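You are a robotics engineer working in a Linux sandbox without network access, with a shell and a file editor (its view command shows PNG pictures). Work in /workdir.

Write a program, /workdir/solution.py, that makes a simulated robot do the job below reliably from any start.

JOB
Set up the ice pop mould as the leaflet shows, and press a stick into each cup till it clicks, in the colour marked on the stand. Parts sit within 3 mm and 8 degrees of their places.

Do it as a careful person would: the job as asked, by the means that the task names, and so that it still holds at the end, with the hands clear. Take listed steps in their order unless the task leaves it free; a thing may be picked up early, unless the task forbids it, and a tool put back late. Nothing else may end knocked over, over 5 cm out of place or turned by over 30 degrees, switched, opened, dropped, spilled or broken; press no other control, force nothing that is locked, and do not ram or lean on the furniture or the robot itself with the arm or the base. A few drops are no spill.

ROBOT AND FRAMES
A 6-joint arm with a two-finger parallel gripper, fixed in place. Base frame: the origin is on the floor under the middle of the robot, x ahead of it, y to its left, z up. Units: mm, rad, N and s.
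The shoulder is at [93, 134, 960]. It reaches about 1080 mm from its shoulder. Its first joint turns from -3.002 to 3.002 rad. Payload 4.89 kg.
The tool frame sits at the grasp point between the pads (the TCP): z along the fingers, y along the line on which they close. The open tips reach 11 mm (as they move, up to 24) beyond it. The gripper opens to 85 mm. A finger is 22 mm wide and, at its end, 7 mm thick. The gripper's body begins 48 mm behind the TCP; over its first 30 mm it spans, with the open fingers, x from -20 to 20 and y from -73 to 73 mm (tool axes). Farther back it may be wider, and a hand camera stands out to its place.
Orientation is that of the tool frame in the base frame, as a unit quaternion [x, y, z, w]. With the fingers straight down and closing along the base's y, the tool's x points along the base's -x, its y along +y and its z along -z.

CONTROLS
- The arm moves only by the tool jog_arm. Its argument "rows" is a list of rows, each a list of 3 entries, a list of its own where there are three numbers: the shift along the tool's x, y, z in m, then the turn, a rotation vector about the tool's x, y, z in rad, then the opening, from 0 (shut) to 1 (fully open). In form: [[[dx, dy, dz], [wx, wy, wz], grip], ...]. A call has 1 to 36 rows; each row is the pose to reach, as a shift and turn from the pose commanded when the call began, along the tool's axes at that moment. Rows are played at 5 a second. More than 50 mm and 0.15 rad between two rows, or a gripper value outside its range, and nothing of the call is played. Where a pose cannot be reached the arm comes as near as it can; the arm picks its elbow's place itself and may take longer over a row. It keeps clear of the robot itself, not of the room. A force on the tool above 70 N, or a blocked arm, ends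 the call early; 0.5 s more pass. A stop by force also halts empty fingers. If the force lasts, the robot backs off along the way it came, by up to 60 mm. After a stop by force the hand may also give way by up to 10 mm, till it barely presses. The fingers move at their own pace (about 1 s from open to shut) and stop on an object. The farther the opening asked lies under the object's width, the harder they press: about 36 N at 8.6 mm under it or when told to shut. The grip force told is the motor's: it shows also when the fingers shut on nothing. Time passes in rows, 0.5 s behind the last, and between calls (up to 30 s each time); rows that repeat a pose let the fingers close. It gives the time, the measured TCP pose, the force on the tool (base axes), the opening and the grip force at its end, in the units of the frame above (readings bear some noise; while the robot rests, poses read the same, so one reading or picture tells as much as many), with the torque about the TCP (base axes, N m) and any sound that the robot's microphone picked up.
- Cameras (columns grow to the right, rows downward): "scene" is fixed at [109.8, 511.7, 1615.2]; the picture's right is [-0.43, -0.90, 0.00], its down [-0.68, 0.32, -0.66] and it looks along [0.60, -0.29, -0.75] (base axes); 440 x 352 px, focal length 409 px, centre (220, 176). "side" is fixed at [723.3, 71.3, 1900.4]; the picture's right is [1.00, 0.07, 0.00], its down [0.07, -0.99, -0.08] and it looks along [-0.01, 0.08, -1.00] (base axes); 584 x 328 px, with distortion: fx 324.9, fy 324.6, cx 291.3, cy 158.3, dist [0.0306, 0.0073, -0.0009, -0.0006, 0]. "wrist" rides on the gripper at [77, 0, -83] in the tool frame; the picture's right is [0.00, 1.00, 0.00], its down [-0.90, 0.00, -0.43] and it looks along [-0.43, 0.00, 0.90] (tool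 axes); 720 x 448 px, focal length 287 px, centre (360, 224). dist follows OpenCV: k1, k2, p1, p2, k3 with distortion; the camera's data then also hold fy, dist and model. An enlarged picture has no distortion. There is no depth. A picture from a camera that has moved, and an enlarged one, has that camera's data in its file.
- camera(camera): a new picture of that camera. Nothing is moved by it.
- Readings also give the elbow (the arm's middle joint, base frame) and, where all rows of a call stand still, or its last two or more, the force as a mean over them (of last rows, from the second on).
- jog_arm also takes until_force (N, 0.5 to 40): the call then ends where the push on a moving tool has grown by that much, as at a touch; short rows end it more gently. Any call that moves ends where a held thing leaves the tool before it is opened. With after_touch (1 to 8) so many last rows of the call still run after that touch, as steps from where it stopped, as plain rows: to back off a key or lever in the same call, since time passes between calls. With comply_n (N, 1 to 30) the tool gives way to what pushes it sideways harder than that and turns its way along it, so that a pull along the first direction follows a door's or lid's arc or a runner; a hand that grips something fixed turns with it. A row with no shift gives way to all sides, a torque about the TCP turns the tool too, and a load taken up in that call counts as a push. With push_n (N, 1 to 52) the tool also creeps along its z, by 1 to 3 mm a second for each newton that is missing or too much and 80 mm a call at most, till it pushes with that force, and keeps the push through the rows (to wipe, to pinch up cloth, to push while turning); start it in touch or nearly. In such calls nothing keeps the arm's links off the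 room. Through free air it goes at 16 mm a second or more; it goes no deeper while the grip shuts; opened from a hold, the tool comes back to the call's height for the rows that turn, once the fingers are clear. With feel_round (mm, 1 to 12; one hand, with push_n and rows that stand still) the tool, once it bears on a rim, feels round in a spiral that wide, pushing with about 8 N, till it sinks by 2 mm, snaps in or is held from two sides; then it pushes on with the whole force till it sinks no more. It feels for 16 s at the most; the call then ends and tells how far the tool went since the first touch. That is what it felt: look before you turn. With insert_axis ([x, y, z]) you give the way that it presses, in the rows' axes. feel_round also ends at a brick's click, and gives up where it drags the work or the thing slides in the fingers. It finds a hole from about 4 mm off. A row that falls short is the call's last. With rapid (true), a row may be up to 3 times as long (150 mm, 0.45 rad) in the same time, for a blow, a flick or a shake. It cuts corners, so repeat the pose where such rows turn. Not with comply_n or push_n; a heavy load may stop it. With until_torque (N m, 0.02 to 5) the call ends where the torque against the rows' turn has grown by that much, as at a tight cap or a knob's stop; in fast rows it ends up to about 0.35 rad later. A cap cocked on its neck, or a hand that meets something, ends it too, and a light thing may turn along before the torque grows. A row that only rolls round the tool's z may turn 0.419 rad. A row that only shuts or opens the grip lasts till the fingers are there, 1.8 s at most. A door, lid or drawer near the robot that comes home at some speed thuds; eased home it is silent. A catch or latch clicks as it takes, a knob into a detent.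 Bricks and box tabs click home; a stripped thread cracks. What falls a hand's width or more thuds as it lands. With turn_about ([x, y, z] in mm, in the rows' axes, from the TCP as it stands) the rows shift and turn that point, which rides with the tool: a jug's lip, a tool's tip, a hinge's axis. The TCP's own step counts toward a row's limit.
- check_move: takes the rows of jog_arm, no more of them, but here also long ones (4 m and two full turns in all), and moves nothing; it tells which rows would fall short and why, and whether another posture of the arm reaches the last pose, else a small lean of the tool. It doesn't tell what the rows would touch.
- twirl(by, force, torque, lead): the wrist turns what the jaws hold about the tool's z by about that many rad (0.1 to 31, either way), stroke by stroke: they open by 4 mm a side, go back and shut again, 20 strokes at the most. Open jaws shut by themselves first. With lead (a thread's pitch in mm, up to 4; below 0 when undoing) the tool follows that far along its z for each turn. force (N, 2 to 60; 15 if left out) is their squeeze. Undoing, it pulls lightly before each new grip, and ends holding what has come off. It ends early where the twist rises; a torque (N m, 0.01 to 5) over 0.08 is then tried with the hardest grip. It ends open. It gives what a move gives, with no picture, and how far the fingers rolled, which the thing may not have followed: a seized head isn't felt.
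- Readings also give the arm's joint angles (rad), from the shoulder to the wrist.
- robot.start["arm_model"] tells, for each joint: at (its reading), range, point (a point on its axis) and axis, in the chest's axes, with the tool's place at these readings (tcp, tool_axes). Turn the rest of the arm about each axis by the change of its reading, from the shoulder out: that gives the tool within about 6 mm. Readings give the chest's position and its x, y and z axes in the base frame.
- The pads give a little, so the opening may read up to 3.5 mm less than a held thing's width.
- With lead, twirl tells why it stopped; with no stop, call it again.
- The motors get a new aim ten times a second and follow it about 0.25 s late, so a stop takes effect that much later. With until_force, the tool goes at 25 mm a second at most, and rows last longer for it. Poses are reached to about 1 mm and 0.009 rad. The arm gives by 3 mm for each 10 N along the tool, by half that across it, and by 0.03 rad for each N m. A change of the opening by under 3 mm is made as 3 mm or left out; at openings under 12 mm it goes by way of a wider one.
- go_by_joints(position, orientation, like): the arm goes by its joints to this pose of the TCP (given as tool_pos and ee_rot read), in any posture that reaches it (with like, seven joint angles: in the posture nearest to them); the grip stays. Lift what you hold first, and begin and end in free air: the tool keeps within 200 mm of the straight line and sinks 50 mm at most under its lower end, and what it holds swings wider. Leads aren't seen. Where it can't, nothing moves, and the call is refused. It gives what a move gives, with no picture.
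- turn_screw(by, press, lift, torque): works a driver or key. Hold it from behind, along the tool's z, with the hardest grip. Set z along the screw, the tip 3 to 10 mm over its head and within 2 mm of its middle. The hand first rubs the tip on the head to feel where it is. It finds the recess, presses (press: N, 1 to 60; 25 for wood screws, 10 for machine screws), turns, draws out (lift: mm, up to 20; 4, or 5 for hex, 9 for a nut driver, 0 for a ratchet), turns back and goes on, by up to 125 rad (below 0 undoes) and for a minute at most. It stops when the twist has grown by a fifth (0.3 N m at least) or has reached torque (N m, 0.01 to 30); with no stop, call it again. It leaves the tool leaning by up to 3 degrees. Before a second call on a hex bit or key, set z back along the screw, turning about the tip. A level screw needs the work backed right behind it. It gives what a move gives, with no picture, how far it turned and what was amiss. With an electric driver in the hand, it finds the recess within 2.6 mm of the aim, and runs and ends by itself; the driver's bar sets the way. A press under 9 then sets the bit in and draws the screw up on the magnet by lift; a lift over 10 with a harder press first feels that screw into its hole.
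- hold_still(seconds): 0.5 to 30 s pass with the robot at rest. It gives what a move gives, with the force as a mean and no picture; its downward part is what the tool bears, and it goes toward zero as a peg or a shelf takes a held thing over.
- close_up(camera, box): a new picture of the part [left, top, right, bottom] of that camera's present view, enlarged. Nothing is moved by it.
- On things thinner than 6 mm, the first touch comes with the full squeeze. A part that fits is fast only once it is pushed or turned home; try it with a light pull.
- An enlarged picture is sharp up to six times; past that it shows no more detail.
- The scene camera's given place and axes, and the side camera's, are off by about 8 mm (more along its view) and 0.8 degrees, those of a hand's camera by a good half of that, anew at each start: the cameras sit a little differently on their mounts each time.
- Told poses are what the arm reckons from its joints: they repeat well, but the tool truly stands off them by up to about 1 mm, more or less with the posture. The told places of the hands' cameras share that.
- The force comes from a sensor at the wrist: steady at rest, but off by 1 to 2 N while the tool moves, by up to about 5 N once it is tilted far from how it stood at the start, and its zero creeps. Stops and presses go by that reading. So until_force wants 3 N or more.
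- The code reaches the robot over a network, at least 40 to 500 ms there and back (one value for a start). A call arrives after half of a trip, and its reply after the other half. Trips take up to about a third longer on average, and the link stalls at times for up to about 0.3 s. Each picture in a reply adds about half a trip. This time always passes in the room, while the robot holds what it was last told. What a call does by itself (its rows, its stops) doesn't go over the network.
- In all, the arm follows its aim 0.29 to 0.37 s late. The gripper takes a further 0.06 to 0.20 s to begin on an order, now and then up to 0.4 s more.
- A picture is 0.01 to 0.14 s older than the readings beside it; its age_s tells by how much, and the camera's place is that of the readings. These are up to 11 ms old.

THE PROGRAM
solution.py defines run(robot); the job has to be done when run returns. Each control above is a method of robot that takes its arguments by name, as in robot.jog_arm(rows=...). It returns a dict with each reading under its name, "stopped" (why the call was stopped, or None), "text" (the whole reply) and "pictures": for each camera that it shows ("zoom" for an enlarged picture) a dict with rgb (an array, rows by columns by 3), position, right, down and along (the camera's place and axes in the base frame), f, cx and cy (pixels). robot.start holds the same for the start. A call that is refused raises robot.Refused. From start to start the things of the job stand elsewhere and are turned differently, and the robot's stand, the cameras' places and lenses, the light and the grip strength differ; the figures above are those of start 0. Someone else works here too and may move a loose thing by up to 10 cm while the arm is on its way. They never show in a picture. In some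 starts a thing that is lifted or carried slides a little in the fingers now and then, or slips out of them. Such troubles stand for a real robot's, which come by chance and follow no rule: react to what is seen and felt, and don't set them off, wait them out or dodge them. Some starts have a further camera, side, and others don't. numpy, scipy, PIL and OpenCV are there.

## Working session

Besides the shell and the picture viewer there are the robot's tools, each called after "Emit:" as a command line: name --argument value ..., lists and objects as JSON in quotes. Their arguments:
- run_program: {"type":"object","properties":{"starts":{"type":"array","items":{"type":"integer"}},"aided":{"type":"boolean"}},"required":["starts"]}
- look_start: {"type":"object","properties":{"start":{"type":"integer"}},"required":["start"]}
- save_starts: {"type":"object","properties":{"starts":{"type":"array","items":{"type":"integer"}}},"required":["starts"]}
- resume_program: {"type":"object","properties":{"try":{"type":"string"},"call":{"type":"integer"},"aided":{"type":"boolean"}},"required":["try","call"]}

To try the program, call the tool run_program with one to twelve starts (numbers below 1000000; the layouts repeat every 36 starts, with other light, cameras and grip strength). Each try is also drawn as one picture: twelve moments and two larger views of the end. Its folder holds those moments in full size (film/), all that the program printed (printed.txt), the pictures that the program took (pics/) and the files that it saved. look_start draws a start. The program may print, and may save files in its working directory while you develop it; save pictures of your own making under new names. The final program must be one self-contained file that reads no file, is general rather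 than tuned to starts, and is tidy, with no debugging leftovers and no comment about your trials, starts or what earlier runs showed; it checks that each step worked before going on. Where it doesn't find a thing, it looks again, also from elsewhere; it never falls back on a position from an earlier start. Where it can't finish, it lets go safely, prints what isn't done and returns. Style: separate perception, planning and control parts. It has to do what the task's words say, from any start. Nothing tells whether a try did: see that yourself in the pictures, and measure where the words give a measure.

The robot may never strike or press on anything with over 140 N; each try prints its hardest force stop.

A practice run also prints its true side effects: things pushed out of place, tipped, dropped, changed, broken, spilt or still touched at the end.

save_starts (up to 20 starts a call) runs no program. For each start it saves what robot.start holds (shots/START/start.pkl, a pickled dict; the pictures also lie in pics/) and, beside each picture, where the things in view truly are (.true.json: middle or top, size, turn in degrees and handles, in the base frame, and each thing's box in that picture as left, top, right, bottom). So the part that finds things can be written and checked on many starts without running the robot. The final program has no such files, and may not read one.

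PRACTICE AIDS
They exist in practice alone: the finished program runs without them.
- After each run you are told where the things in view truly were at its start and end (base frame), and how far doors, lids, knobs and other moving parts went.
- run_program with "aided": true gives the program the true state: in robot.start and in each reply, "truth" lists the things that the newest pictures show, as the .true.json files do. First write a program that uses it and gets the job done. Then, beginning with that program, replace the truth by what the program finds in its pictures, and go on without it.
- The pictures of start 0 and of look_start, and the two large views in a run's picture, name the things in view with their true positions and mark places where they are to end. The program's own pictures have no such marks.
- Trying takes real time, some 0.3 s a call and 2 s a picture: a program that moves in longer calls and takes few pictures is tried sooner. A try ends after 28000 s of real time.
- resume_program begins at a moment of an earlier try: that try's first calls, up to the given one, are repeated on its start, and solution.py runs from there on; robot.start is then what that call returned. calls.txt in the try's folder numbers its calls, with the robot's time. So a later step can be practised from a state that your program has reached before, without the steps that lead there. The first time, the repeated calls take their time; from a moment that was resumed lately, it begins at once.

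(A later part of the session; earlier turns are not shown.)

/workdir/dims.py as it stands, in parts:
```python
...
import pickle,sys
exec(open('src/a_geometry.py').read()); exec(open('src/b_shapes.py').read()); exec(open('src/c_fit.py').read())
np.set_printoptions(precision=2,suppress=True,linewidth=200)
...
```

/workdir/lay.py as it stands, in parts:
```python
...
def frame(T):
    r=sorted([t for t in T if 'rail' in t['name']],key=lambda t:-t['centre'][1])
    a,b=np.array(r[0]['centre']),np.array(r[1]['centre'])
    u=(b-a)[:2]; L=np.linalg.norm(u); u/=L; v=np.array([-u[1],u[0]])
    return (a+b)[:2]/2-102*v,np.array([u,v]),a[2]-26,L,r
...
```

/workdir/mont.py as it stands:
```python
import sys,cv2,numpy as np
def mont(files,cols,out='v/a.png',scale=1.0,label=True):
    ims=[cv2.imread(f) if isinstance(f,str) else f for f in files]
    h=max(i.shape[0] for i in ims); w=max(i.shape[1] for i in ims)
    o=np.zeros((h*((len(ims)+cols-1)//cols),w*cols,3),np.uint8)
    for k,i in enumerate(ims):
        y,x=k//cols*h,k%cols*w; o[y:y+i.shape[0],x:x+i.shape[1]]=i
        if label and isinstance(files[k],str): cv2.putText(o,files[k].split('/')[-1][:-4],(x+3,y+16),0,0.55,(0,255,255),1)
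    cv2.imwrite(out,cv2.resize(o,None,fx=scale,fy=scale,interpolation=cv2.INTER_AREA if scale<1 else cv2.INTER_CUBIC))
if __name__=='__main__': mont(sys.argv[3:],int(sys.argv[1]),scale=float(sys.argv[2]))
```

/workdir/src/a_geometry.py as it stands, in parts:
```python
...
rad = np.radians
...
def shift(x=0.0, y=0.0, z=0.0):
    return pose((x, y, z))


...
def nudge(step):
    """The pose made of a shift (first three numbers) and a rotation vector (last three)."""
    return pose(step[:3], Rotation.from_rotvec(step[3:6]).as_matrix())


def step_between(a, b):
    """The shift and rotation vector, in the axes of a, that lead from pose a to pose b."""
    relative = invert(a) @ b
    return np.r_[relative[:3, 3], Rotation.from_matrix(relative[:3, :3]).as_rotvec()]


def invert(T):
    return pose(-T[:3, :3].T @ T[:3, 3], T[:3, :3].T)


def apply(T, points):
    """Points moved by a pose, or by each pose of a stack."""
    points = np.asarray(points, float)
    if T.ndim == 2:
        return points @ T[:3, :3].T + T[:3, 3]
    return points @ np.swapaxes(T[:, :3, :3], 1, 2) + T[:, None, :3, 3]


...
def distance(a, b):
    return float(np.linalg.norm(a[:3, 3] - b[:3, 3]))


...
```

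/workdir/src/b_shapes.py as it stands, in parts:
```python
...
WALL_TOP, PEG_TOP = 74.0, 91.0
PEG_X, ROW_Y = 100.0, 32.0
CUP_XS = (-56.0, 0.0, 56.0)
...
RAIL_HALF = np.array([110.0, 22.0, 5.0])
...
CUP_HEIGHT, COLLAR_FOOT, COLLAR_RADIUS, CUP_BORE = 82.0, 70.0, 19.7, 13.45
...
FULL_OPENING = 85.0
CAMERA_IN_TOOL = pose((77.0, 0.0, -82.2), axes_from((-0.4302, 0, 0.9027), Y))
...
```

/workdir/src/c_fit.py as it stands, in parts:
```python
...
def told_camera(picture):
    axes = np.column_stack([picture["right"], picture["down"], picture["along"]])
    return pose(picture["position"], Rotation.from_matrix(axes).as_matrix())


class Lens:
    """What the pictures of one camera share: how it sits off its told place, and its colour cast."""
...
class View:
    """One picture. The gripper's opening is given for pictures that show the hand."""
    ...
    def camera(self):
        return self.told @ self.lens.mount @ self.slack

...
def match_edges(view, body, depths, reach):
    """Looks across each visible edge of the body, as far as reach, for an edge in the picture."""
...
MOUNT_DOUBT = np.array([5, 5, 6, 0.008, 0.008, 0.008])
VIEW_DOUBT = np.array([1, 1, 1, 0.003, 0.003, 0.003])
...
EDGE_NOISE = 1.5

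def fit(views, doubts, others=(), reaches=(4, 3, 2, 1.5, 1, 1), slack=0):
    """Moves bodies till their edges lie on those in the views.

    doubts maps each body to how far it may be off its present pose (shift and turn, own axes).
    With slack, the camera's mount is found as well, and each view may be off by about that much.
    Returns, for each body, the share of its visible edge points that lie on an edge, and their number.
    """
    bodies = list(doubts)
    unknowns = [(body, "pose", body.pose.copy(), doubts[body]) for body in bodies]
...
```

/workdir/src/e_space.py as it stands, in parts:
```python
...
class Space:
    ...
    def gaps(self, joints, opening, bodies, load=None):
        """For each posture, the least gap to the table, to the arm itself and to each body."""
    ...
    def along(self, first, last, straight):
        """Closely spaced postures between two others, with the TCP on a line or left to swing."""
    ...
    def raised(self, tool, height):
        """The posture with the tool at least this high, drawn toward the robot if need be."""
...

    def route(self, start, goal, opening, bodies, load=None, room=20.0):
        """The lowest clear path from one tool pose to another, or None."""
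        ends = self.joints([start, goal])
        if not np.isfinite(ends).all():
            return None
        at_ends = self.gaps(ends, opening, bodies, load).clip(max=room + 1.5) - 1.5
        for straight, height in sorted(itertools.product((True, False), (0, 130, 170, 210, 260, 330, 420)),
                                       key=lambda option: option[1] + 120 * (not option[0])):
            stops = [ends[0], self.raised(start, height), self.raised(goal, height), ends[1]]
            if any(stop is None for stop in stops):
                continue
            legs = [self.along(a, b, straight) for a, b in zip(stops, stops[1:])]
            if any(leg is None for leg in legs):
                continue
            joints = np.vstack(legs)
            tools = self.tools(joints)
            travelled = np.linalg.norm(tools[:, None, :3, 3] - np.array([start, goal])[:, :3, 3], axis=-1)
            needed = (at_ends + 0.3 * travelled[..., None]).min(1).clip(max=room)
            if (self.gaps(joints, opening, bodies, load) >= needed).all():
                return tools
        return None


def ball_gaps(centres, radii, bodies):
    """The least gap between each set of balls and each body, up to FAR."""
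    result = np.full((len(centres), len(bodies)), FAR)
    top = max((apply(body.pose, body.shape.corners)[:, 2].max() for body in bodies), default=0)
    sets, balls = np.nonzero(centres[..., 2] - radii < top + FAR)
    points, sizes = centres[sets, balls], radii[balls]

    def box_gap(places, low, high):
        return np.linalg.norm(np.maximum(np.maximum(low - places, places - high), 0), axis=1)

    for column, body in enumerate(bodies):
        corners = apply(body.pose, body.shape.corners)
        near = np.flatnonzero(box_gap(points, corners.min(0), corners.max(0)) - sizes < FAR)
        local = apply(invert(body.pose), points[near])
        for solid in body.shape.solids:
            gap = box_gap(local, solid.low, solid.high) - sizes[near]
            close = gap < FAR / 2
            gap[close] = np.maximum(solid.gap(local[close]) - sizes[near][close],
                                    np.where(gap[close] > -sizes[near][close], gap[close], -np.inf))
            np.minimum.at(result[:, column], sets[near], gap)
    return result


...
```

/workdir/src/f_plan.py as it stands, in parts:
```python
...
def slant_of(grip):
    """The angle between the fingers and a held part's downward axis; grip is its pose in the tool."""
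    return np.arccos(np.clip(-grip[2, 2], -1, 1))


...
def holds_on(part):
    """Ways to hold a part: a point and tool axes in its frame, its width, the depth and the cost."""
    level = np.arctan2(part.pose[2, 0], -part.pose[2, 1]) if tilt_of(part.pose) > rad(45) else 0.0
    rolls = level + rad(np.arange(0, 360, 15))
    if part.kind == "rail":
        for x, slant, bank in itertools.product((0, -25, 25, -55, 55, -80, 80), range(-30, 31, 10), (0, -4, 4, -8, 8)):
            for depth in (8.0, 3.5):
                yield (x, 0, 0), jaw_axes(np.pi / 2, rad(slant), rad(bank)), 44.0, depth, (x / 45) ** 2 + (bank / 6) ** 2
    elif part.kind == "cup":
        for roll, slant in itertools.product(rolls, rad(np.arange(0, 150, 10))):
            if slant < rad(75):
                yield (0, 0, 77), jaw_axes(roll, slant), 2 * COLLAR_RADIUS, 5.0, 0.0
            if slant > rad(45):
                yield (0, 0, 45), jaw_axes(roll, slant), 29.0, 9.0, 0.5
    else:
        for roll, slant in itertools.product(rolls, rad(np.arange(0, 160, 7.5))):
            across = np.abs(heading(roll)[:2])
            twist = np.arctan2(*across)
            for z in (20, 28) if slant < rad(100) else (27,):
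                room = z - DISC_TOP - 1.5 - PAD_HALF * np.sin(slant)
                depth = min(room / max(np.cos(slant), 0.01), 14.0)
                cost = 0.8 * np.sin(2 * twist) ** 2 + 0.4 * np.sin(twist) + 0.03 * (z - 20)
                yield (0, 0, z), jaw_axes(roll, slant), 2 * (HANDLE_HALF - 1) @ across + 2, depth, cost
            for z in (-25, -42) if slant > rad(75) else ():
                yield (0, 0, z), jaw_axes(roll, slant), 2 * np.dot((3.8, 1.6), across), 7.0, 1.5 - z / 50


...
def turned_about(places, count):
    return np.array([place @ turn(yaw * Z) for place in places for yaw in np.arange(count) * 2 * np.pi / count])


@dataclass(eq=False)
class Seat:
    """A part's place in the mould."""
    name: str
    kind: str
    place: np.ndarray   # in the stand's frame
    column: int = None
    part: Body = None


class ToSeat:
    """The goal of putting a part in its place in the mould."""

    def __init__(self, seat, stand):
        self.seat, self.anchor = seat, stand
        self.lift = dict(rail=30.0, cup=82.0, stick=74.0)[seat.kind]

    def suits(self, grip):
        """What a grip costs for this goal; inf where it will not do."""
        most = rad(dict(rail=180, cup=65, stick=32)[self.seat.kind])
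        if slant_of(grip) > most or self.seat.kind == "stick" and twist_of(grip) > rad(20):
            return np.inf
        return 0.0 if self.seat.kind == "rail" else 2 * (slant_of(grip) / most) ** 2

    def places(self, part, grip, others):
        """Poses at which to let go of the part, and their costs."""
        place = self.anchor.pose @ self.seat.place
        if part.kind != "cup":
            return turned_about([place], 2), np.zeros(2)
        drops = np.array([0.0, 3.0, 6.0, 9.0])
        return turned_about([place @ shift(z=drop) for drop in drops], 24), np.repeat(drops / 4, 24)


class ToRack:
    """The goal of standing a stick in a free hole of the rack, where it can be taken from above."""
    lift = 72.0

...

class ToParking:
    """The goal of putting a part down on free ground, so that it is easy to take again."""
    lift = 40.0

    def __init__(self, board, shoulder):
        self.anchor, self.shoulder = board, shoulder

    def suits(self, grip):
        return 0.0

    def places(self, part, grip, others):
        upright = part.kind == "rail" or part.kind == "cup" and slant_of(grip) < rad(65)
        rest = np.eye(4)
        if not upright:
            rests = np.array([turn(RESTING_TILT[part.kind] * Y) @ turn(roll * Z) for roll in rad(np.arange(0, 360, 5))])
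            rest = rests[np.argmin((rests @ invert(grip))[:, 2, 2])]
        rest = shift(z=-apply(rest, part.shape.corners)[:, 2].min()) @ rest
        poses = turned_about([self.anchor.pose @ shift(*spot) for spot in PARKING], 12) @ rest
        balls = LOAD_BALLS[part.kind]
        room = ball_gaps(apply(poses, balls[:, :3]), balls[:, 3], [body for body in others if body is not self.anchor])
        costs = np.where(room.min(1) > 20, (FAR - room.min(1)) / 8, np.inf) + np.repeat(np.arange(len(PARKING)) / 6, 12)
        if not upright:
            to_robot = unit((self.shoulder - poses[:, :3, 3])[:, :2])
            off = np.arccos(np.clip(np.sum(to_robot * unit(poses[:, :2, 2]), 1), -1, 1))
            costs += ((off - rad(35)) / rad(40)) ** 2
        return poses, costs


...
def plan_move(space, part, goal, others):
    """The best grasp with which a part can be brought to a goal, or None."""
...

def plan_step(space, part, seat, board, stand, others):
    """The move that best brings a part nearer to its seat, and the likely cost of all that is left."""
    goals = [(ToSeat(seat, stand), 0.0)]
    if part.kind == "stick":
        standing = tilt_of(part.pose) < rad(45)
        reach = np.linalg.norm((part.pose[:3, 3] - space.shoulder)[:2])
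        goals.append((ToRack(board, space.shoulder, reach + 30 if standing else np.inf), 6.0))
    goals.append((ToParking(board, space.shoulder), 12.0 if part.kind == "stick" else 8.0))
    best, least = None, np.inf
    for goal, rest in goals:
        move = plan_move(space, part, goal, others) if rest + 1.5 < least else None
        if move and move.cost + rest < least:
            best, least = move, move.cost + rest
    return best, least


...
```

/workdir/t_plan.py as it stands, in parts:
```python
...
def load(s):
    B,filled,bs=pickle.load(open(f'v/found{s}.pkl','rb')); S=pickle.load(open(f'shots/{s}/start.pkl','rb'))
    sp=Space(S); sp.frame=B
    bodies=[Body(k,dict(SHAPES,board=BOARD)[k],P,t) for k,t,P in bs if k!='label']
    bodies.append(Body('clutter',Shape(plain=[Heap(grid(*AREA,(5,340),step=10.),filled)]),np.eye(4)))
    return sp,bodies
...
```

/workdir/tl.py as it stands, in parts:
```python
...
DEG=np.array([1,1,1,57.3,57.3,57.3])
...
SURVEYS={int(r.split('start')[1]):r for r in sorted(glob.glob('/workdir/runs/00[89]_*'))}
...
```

```bash
cd /workdir && df -h . | tail -1 && du -sh runs && ls runs/008_start0 runs/008_start0/pics | head -40 && cat runs/008_start0/calls.txt | head -5 | cut -c1-300 && python3 - <<'E'
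import pickle
L=pickle.load(open('runs/008_start0/log.pkl','rb'))
print(L['log'][0]['read']); print([k for k in L['start']]); print({k:v for k,v in L['log'][0]['pic'].items() if k!='rgb'})
E
grep -l -i sound runs/*/printed.txt; grep -h -i "sound\|stopped" runs/00[56]*/printed.txt | head -5 | cut -c1-400
```

```text
/dev/vda        252G  1.9G   80G   3% /
316M	runs
runs/008_start0:
calls.txt
film
film.png
log.pkl
pics
printed.txt
solution.py

runs/008_start0/pics:
000_scene.json
000_scene.png
000_side.json
000_side.png
000_wrist.json
000_wrist.png
003_wrist.json
003_wrist.png
005_wrist.json
005_wrist.png
008_wrist.json
008_wrist.png
012_wrist.json
012_wrist.png
014_wrist.json
014_wrist.png
018_wrist.json
018_wrist.png
020_wrist.json
020_wrist.png
1 5.5 s jog_arm
2 5.7 s camera
3 9.1 s jog_arm
4 9.3 s camera
5 12.5 s jog_arm
{'stopped': None, 'text': "time: 5.5\ntool_pos: [404.1, 352.7, 1028.4]\nee_rot: [0.879, 0.363, 0.297, -0.088]\nft_force: [-0.8, -1.0, 0.1]\nmean force: [-0.93, -1.02, -0.07]\ntorque: [0.11, -0.08, 0.05]\nopening: 85.1\nfinger_force: 0.0\njoint angles: [0.456, -0.208, 0.0, 2.342, 2.752, 1.442, 2.857]\nelbow: [-22.1, -31.9, 1375.8]\njoints allow a turn about the tool's z of: [0.175, -5.76]\nchest position: [-0.0, -0.1, 960.0]\nchest axes: [[1.0, 0.0, 0.0], [0.0, 1.0, 0.0], [0.0, 0.0, 1.0]]", 'time': 5.5, 'tool_pos': [404.1, 352.7, 1028.4], 'ee_rot': [0.879, 0.363, 0.297, -0.088], 'ft_force': [-0.8, -1.0, 0.1], 'mean force': [-0.93, -1.02, -0.07], 'torque': [0.11, -0.08, 0.05], 'opening': 85.1, 'finger_force': 0.0, 'joint angles': [0.456, -0.208, 0.0, 2.342, 2.752, 1.442, 2.857], 'elbow': [-22.1, -31.9, 1375.8], "joints allow a turn about the tool's z of": [0.175, -5.76], 'chest position': [-0.0, -0.1, 960.0], 'chest axes': [[1.0, 0.0, 0.0], [0.0, 1.0, 0.0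], [0.0, 0.0, 1.0]], 'truth': [{'name': 'blue rail', 'centre': [655.0, 464.0, 766.0], 'size': [220.0, 44.0, 10.0], 'yaw': -45.0, 'tilt': 0, 'foot_top_z': [761.0, 771.0]}, {'name': 'blue rail', 'centre': [973.0, 146.0, 766.0], 'size': [220.0, 44.0, 10.0], 'yaw': -45.0, 'tilt': 0, 'foot_top_z': [761.0, 771.0]}, {'name': 'mould cup', 'centre': [529.0, 569.0, 781.0], 'size': [39.0, 37.0, 82.0], 'yaw': -155.0, 'tilt': 0, 'foot_top_z': [740.0, 822.0]}, {'name': 'mould cup', 'centre': [440.0, 391.0, 781.0], 'size': [39.0, 37.0, 82.0], 'yaw': -31.0, 'tilt': 0, 'foot_top_z': [740.0, 822.0]}, {'name': 'mould cup', 'centre': [542.0, 260.0, 781.0], 'size': [39.0, 37.0, 82.0], 'yaw': 57.0, 'tilt': 0, 'foot_top_z': [740.0, 822.0]}, {'name': 'mould cup', 'centre': [514.0, 332.0, 781.0], 'size': [39.0, 37.0, 82.0], 'yaw': 67.0, 'tilt': 0, 'foot_top_z': [740.0, 822.0]}, {'name': 'mould cup', 'centre': [563.0, 405.0, 790.0], 'size': [39.0, 37.0, 82.0], 'yaw': 180.0, 'tilt': 0, 'foot_top_z': [749.0, 831.0]}, {'name': 'mould cup', 'centre': [629.0, 195.0, 781.0], 'size': [39.0, 37.0, 82.0], 'yaw': 18.0, 'tilt': 0, 'foot_top_z': [740.0, 822.0]}, {'name': 'red pop stick', 'centre': [1008.0, -37.0, 758.0], 'size': [39.0, 39.0, 99.0], 'yaw': 29.0, 'tilt': 86, 'foot_top_z': [732.0, 785.0]}, {'name': 'yellow pop stick', 'centre': [785.0, 22.0, 763.0], 'size': [39.0, 39.0, 99.0], 'yaw': -101.0, 'tilt': 107, 'foot_top_z': [730.0, 796.0]}, {'name': 'green pop stick', 'centre': [955.0, 13.0, 802.0], 'size': [39.0, 39.0, 99.0], 'yaw': -128.0, 'tilt': 7, 'foot_top_z': [750.0, 854.0]}, {'name': 'red pop stick', 'centre': [969.0, -91.0, 763.0], 'size': [39.0, 39.0, 99.0], 'yaw': -71.0, 'tilt': 110, 'foot_top_z': [725.0, 802.0]}, {'name': 'yellow pop stick', 'centre': [884.0, 127.0, 804.0], 'size': [39.0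, 39.0, 99.0], 'yaw': -45.0, 'tilt': 0, 'foot_top_z': [755.0, 854.0]}, {'name': 'green pop stick', 'centre': [898.0, 64.0, 799.0], 'size': [39.0, 39.0, 99.0], 'yaw': 147.0, 'tilt': 0, 'foot_top_z': [750.0, 849.0]}, {'name': 'mould stand', 'centre': [742.0, 233.0, 794.0], 'size': [216.0, 128.0, 91.0], 'yaw': -45.0, 'tilt': 0, 'foot_top_z': [749.0, 840.0]}]}
['stopped', 'text', 'time', 'tool_pos', 'ee_rot', 'ft_force', 'torque', 'opening', 'finger_force', 'joint angles', 'elbow', 'chest position', 'chest axes', 'truth', 'pictures', 'arm_model']
{'position': array([ 408.8,  367.4, 1139.9]), 'right': array([ 0.6893, -0.7218,  0.0614]), 'down': array([-0.7036, -0.6873, -0.1808]), 'along': array([ 0.1728,  0.0814, -0.9816]), 'f': 286.7, 'cx': 360.0, 'cy': 224.0, 'age_s': 0.073}
stopped in row 5: the force on the tool passed its limit at 70 N (the readings are from after the stop); the commanded pose is now the measured one
stopped in row 4: the force on the tool passed its limit at 90 N (the readings are from after the stop); the commanded pose is now the measured one
```

```bash
cd /workdir && python3 - <<'E'
p='src/c_fit.py'; s=open(p).read()
a=s.index('def fit(views')
s=s[:a]+'''def fit(views, doubts, others=(), reaches=(4, 3, 2, 1.5, 1, 1), slack=0, riders=()):
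    """Moves bodies till their edges lie on those in the views.

    doubts maps each body to how far it may be off its present pose (shift and turn, own axes).
    Riders move as one with the first of these bodies. With slack, the camera's mount is found
    as well, and each view may be off by about that much.
    Returns, for each body, the share of its visible edge points that lie on an edge, and their number.
    """
    leaders = list(doubts)
    members = {body: (index, np.eye(4)) for index, body in enumerate(leaders)}
    members.update({rider: (0, invert(leaders[0].pose) @ rider.pose) for rider in riders})
    unknowns = [(body, "pose", body.pose.copy(), doubts[body]) for body in leaders]
    if slack:
        unknowns += [(views[0].lens, "mount", np.eye(4), MOUNT_DOUBT)]
        unknowns += [(view, "slack", np.eye(4), slack * VIEW_DOUBT) for view in views]
    slots = np.arange(6 * len(unknowns)).reshape(-1, 6)
    depths = {}
    for view in views:
        layers = {None: view.depths(others), **{body: view.depths([body]) for body in members if len(members) > 1}}
        for body in members:
            depths[view, body] = np.min([layer for other, layer in layers.items() if other is not body], axis=0)
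    for reach in reaches:
        stiffness = np.concatenate([np.asarray(doubt, float) ** -2 for *_, doubt in unknowns])
        normal = np.diag(stiffness)
        pull = -stiffness * np.concatenate([step_between(prior, getattr(owner, name))
                                            for owner, name, prior, _ in unknowns])
        found = {body: [] for body in members}
        for (v, view), (body, (index, offset)) in itertools.product(enumerate(views), members.items()):
            match = match_edges(view, body, depths[view, body], reach)
            if match is None:
                continue
            slopes = match.slopes @ view.camera[:3, :3].T @ leaders[index].pose[:3, :3]
            jacobian, used = np.hstack([slopes, np.cross(apply(offset, match.points), slopes)]), slots[index]
            if slack:
                of_camera = -np.hstack([match.slopes, np.cross(match.in_camera, match.slopes)])
                jacobian = np.hstack([jacobian, of_camera, of_camera])
                used = slots[[index, len(leaders), len(leaders) + 1 + v]].ravel()
            weighted = jacobian.T * match.weights / EDGE_NOISE ** 2
            normal[np.ix_(used, used)] += weighted @ jacobian
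            pull[used] += weighted @ match.offsets
            found[body].extend(match.found)
        for (owner, name, *_), step in zip(unknowns, np.linalg.solve(normal, pull).reshape(-1, 6)):
            setattr(owner, name, getattr(owner, name) @ nudge(step))
        for rider in riders:
            rider.pose = leaders[0].pose @ members[rider][1]
    return {body: (float(np.mean(values)) if values else 0.0, len(values)) for body, values in found.items()}
'''
open(p,'w').write(s)

p='src/e_space.py'; s=open(p).read()
a=s.index('    def route(self'); b=s.index('def ball_gaps')
s=s[:a]+'''    def route(self, start, goal, opening, bodies, load=None, room=20.0):
        """The lowest clear path from one tool pose to another, or None. An empty hand travels high."""
        ends = self.joints([start, goal])
        if not np.isfinite(ends).all():
            return None
        at_ends = (self.gaps(ends, opening, bodies, load) - 1.5).clip(max=3)
        heights = (0, 110, 140, 170, 210, 260, 330, 420)[2 * (load is None and distance(start, goal) > 100):]
        for straight, height in sorted(itertools.product((True, False), heights),
                                       key=lambda option: option[1] + 120 * (not option[0])):
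            stops = [ends[0], self.raised(start, height), self.raised(goal, height), ends[1]]
            if any(stop is None for stop in stops):
                continue
            legs = [self.along(a, b, straight) for a, b in zip(stops, stops[1:])]
            if any(leg is None for leg in legs):
                continue
            joints = np.vstack(legs)
            tools = self.tools(joints)
            aside = np.linalg.norm(tools[:, None, :2, 3] - np.array([start, goal])[:, :2, 3], axis=-1)
            needed = (at_ends + 0.25 * aside[..., None]).min(1).clip(max=room)
            if (self.gaps(joints, opening, bodies, load) >= needed).all():
                return tools
        return None


'''+s[b:]
open(p,'w').write(s)

p='src/f_plan.py'; s=open(p).read()
a=s.index('@dataclass(eq=False)\nclass Seat'); b=s.index('class ToParking')
s=s[:a]+'''@dataclass(eq=False)
class Seat:
    """A part's place in the mould, and the seats that have to be filled before it."""
    name: str
    kind: str
    place: np.ndarray   # in the stand's frame
    column: int = None
    supports: tuple = ()
    part: Body = None
    setbacks: int = 0


class ToSeat:
    """The goal of putting a part in its place; loosely, a stick is only stood in its cup, turned any way."""

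    def __init__(self, seat, stand, loosely=False):
        self.seat, self.anchor, self.loosely = seat, stand, loosely
        self.lift = dict(rail=26.0, cup=82.0, stick=72.0)[seat.kind]

    def suits(self, grip):
        """What a grip costs for this goal; inf where it will not do."""
        if self.seat.kind == "rail":
            return 0.0
        return 2 * (slant_of(grip) / rad(65)) ** 2 if slant_of(grip) < rad(77) else np.inf

    def places(self, part, grip, others):
        """Poses at which to let go of the part, and their costs."""
        place = self.anchor.pose @ self.seat.place
        if part.kind == "cup":
            drops = np.array([0.0, 3.0, 6.0, 9.0])
            return turned_about([place @ shift(z=drop) for drop in drops], 24), np.repeat(drops / 4, 24)
        count = 24 if self.loosely else 2
        return turned_about([place], count), np.zeros(count)


'''+s[b:]
a=s.index('def plan_step')
s=s[:a]+'''def goals_for(part, seat, board, stand, shoulder):
    """The goals that bring a part nearer to its seat, each with the likely cost of what is then left."""
    goals = [(ToSeat(seat, stand), 0.0)]
    if part.kind == "stick":
        goals.append((ToSeat(seat, stand, loosely=True), 4.0))
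    return goals + [(ToParking(board, shoulder), 9.0)]


def plan_step(space, part, goals, others):
    """The move that serves best for any of the goals, and the likely cost of all that is left."""
    best, least = None, np.inf
    for goal, rest in goals:
        move = plan_move(space, part, goal, others) if rest + 1.5 < least else None
        if move and move.cost + rest < least:
            best, least = move, move.cost + rest
    return best, least


def leaflet_steps():
    """The seats of the mould, step by step as the leaflet lists them."""
    rows, columns = (("back", ROW_Y), ("front", -ROW_Y)), list(enumerate(zip(("left", "middle", "right"), CUP_XS)))
    rail_top = WALL_TOP + 2 * RAIL_HALF[2]
    rails = [Seat(f"{row} rail", "rail", shift(0, y, rail_top - RAIL_HALF[2])) for row, y in rows]
    cups = [[Seat(f"{row} {side} cup", "cup", shift(x, y, rail_top - COLLAR_FOOT), column, (rail,))
             for column, (side, x) in columns] for (row, y), rail in zip(rows, rails)]
    sticks = [[Seat(cup.name.replace("cup", "stick"), "stick", cup.place @ shift(z=CUP_HEIGHT), cup.column, (cup,))
               for cup in row] for row in cups]
    return [rails] + cups + sticks
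'''
s=s.replace('range(-30, 31, 10), (0, -4, 4, -8, 8))','range(-50, 51, 10), (0, -4, 4, -8, 8))')
open(p,'w').write(s)
E
cat > src/g_arm.py <<'E'
# ======================================================================================
# Control: the arm
# ======================================================================================

class Setback(Exception):
    """A step did not work out; the job looks again and plans anew."""


MAX_ROWS = 36


def paced(tools, step, angle=0.13):
    """Poses along a path, one for each row, starting and ending softly."""
    steps = np.array([step_between(a, b) for a, b in zip(tools, tools[1:])])
    effort = np.maximum(np.linalg.norm(steps[:, :3], axis=1) / step, np.linalg.norm(steps[:, 3:], axis=1) / angle)
    progress = np.r_[0, np.cumsum(effort + 1e-9)]
    count = int(np.ceil(progress[-1]))
    speeds = np.r_[1 / 3, 2 / 3, np.ones(count - 2), 2 / 3, 1 / 3] if count > 2 else np.ones(count)
    places = np.interp(np.cumsum(speeds) / speeds.sum() * progress[-1], progress, np.arange(len(tools)))
    index = np.minimum(places.astype(int), len(steps) - 1)
    return [tools[i] @ nudge(steps[i] * (place - i)) for i, place in zip(index, places)]


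class Arm:
    """Moves the arm, works the gripper and takes pictures. Poses are in the board's frame."""

    def __init__(self, robot, space):
        self.robot, self.space, self.lens = robot, space, Lens()
        self.reply = robot.start
        self.asked_opening = FULL_OPENING
        self.aim = self._reading()      # the commanded pose, in the base frame
        self.error = np.eye(4)          # how the tool stood off its aim at the latest picture

    def _reading(self):
        return pose(self.reply["tool_pos"], Rotation.from_quat(self.reply["ee_rot"]).as_matrix())

    @property
    def pose(self):
        """Where the tool is meant to be."""
        return invert(self.space.frame) @ self.aim @ self.error

    @property
    def measured(self):
        return invert(self.space.frame) @ self._reading()

    @property
    def opening(self):
        return self.reply["opening"]

    @property
    def clicked(self):
        return "click" in self.reply["text"].lower()

    def play(self, tools, rest=0, **options):
        """Sends one row for each pose, then rests; tells whether all rows were played."""
        aims = [self.space.frame @ tool @ invert(self.error) for tool in list(tools) + [tools[-1]] * rest]
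        grip = float(np.clip(self.asked_opening / FULL_OPENING, 0, 1))
        for first in range(0, len(aims), MAX_ROWS):
            batch = aims[first:first + MAX_ROWS]
            steps = [step_between(self.aim, aim) for aim in batch]
            rows = [[(step[:3] / 1000).tolist(), step[3:].tolist(), grip] for step in steps]
            self.reply = self.robot.jog_arm(rows=rows, **options)
            if self.reply["stopped"] or distance(self._reading(), batch[-1]) > 15:
                self.aim, self.error = self._reading(), np.eye(4)
                return False
            self.aim = batch[-1]
        return True

    def follow(self, path, step=40.0):
        self.error = np.eye(4)
        return self.play(paced([self.pose] + list(path[1:]), step), rest=2)

    def move(self, tool, step=15.0, rest=0, **options):
        """A straight move."""
        return self.play(paced([self.pose, tool], step), rest, **options)

    def set_opening(self, opening):
        self.asked_opening = opening
        self.play([self.pose], rest=2)

    def look(self):
        picture = self.robot.camera(camera="wrist")["pictures"]["wrist"]
        view = View(picture, self.space.frame, self.lens, self.opening)
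        self.error = invert(self.aim) @ self.space.frame @ view.tool
        return view
E
python3 - <<'E'
exec(open('/workdir/tl.py').read())
for s in (0,1,12):
    L=pickle.load(open(SURVEYS[s]+'/log.pkl','rb'))
    for e in L['log'][:4]:
        r=e['read']; R=pose(r['tool_pos'],Rotation.from_quat(r['ee_rot']).as_matrix())
        print(s,step_between(R,told_camera(e['pic'])@invert(CAMERA_IN_TOOL))*DEG, e['err']*DEG)
E
```

```text
0 [-0.47 -0.52 -0.35 -0.06 -0.02  0.03] [-0.22 -0.41 -0.06  0.3   0.08 -0.06]
0 [-0.65 -0.38 -0.34 -0.01  0.08  0.09] [ 0.34  0.28 -1.36 -0.31 -0.23 -0.36]
0 [-0.46  0.13  0.12 -0.01 -0.01  0.05] [-1.84  0.2  -0.49  0.11  0.04 -0.03]
0 [-0.95  0.01 -0.29  0.04  0.02 -0.04] [ 1.72 -0.88 -0.16 -0.09 -0.28  0.61]
1 [-0.71 -0.53 -0.36 -0.07 -0.1  -0.02] [-0.17  0.1  -0.23 -0.11 -0.05  0.18]
1 [-1.42 -0.86 -0.6   0.06 -0.02 -0.  ] [ 0.61  0.71  0.37 -0.03 -0.03  0.02]
1 [-1.01 -0.65 -0.37  0.03 -0.08  0.03] [ 1.51 -0.71  1.07 -0.07  0.2  -0.09]
1 [-0.97  0.13 -0.3  -0.03 -0.07 -0.05] [-0.53  1.3  -0.38  0.02 -0.01 -0.09]
12 [ 0.08 -0.27 -0.07  0.14  0.04 -0.01] [-0.29  0.05  0.42 -0.19  0.12 -0.22]
12 [-0.3  -0.59 -0.28  0.12 -0.01  0.02] [-1.56 -0.21  0.11 -0.05 -0.    0.3 ]
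12 [-0.15 -0.41  0.11  0.1   0.01  0.08] [ 0.56 -0.37  0.09  0.11 -0.05 -0.36]
12 [-0.95 -0.22 -0.36  0.03 -0.03 -0.03] [ 1.72 -0.49  0.62 -0.04 -0.28  0.36]
```

```bash
cd /workdir && python3 - <<'E'
exec(open('/workdir/tl.py').read())
A=[]
for s in SURVEYS:
    L=pickle.load(open(SURVEYS[s]+'/log.pkl','rb')); a=[]
    for e in L['log']:
        r=e['read']; R=pose(r['tool_pos'],Rotation.from_quat(r['ee_rot']).as_matrix())
        a.append(step_between(R,told_camera(e['pic'])@invert(CAMERA_IN_TOOL))*DEG)
    r=L['start']; R=pose(r['tool_pos'],Rotation.from_quat(r['ee_rot']).as_matrix())
    print(s,np.mean(a,0),np.std(a,0),step_between(R,told_camera(r['pictures']['wrist'])@invert(CAMERA_IN_TOOL))*DEG); A+=a
print(np.mean(A,0),np.std(A,0))
E
```

```text
0 [-0.44 -0.1  -0.28  0.    0.01 -0.  ] [0.46 0.25 0.17 0.03 0.03 0.06] [ 0.14  0.47 -0.15 -0.03 -0.04 -0.02]
1 [-0.67 -0.35 -0.21 -0.02 -0.05  0.01] [0.6  0.53 0.35 0.05 0.04 0.04] [ 0.45 -0.01  0.34  0.07  0.03  0.05]
2 [-0.66  0.29 -0.04 -0.01  0.01  0.12] [0.33 0.36 0.18 0.05 0.08 0.02] [-0.41 -0.59  0.19 -0.02  0.11  0.08]
3 [-0.51  0.31 -0.25  0.02  0.01 -0.06] [0.27 0.31 0.16 0.11 0.05 0.05] [-0.37 -0.17 -0.26 -0.04 -0.01 -0.01]
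4 [-0.63 -0.28 -0.13  0.01  0.03 -0.01] [0.54 0.54 0.24 0.04 0.04 0.05] [ 0.52  0.2  -0.07 -0.09 -0.01 -0.06]
5 [-0.47 -0.12 -0.32 -0.02 -0.01 -0.03] [0.4  0.23 0.16 0.07 0.08 0.05] [ 0.01  0.26 -0.38  0.06 -0.13 -0.03]
12 [-0.24 -0.18 -0.18  0.06  0.02 -0.05] [0.47 0.47 0.21 0.06 0.04 0.1 ] [-0.3   0.42 -0.   -0.08 -0.   -0.04]
14 [-0.2   0.02 -0.03  0.04 -0.02 -0.12] [0.18 0.49 0.15 0.04 0.05 0.06] [-0.79  0.58  0.01  0.03  0.01 -0.05]
19 [-0.35 -0.45 -0.1   0.03 -0.02  0.07] [0.65 0.45 0.28 0.07 0.04 0.03] [-0.24  0.56  0.06 -0.01  0.04  0.04]
24 [-0.75 -0.01 -0.29  0.    0.01 -0.03] [0.42 0.41 0.28 0.03 0.05 0.05] [ 0.59 -0.19  0.38 -0.01 -0.1  -0.05]
27 [-0.76 -0.12 -0.39  0.02 -0.06  0.04] [0.36 0.49 0.35 0.08 0.04 0.05] [ 0.4  -0.55 -0.01  0.03  0.07 -0.  ]
30 [-0.44 -0.25 -0.11  0.01 -0.03 -0.05] [0.38 0.42 0.24 0.06 0.05 0.04] [-0.15  0.51 -0.24 -0.01  0.01 -0.  ]
[-0.51 -0.1  -0.19  0.01 -0.01 -0.01] [0.48 0.48 0.26 0.07 0.06 0.08]
```

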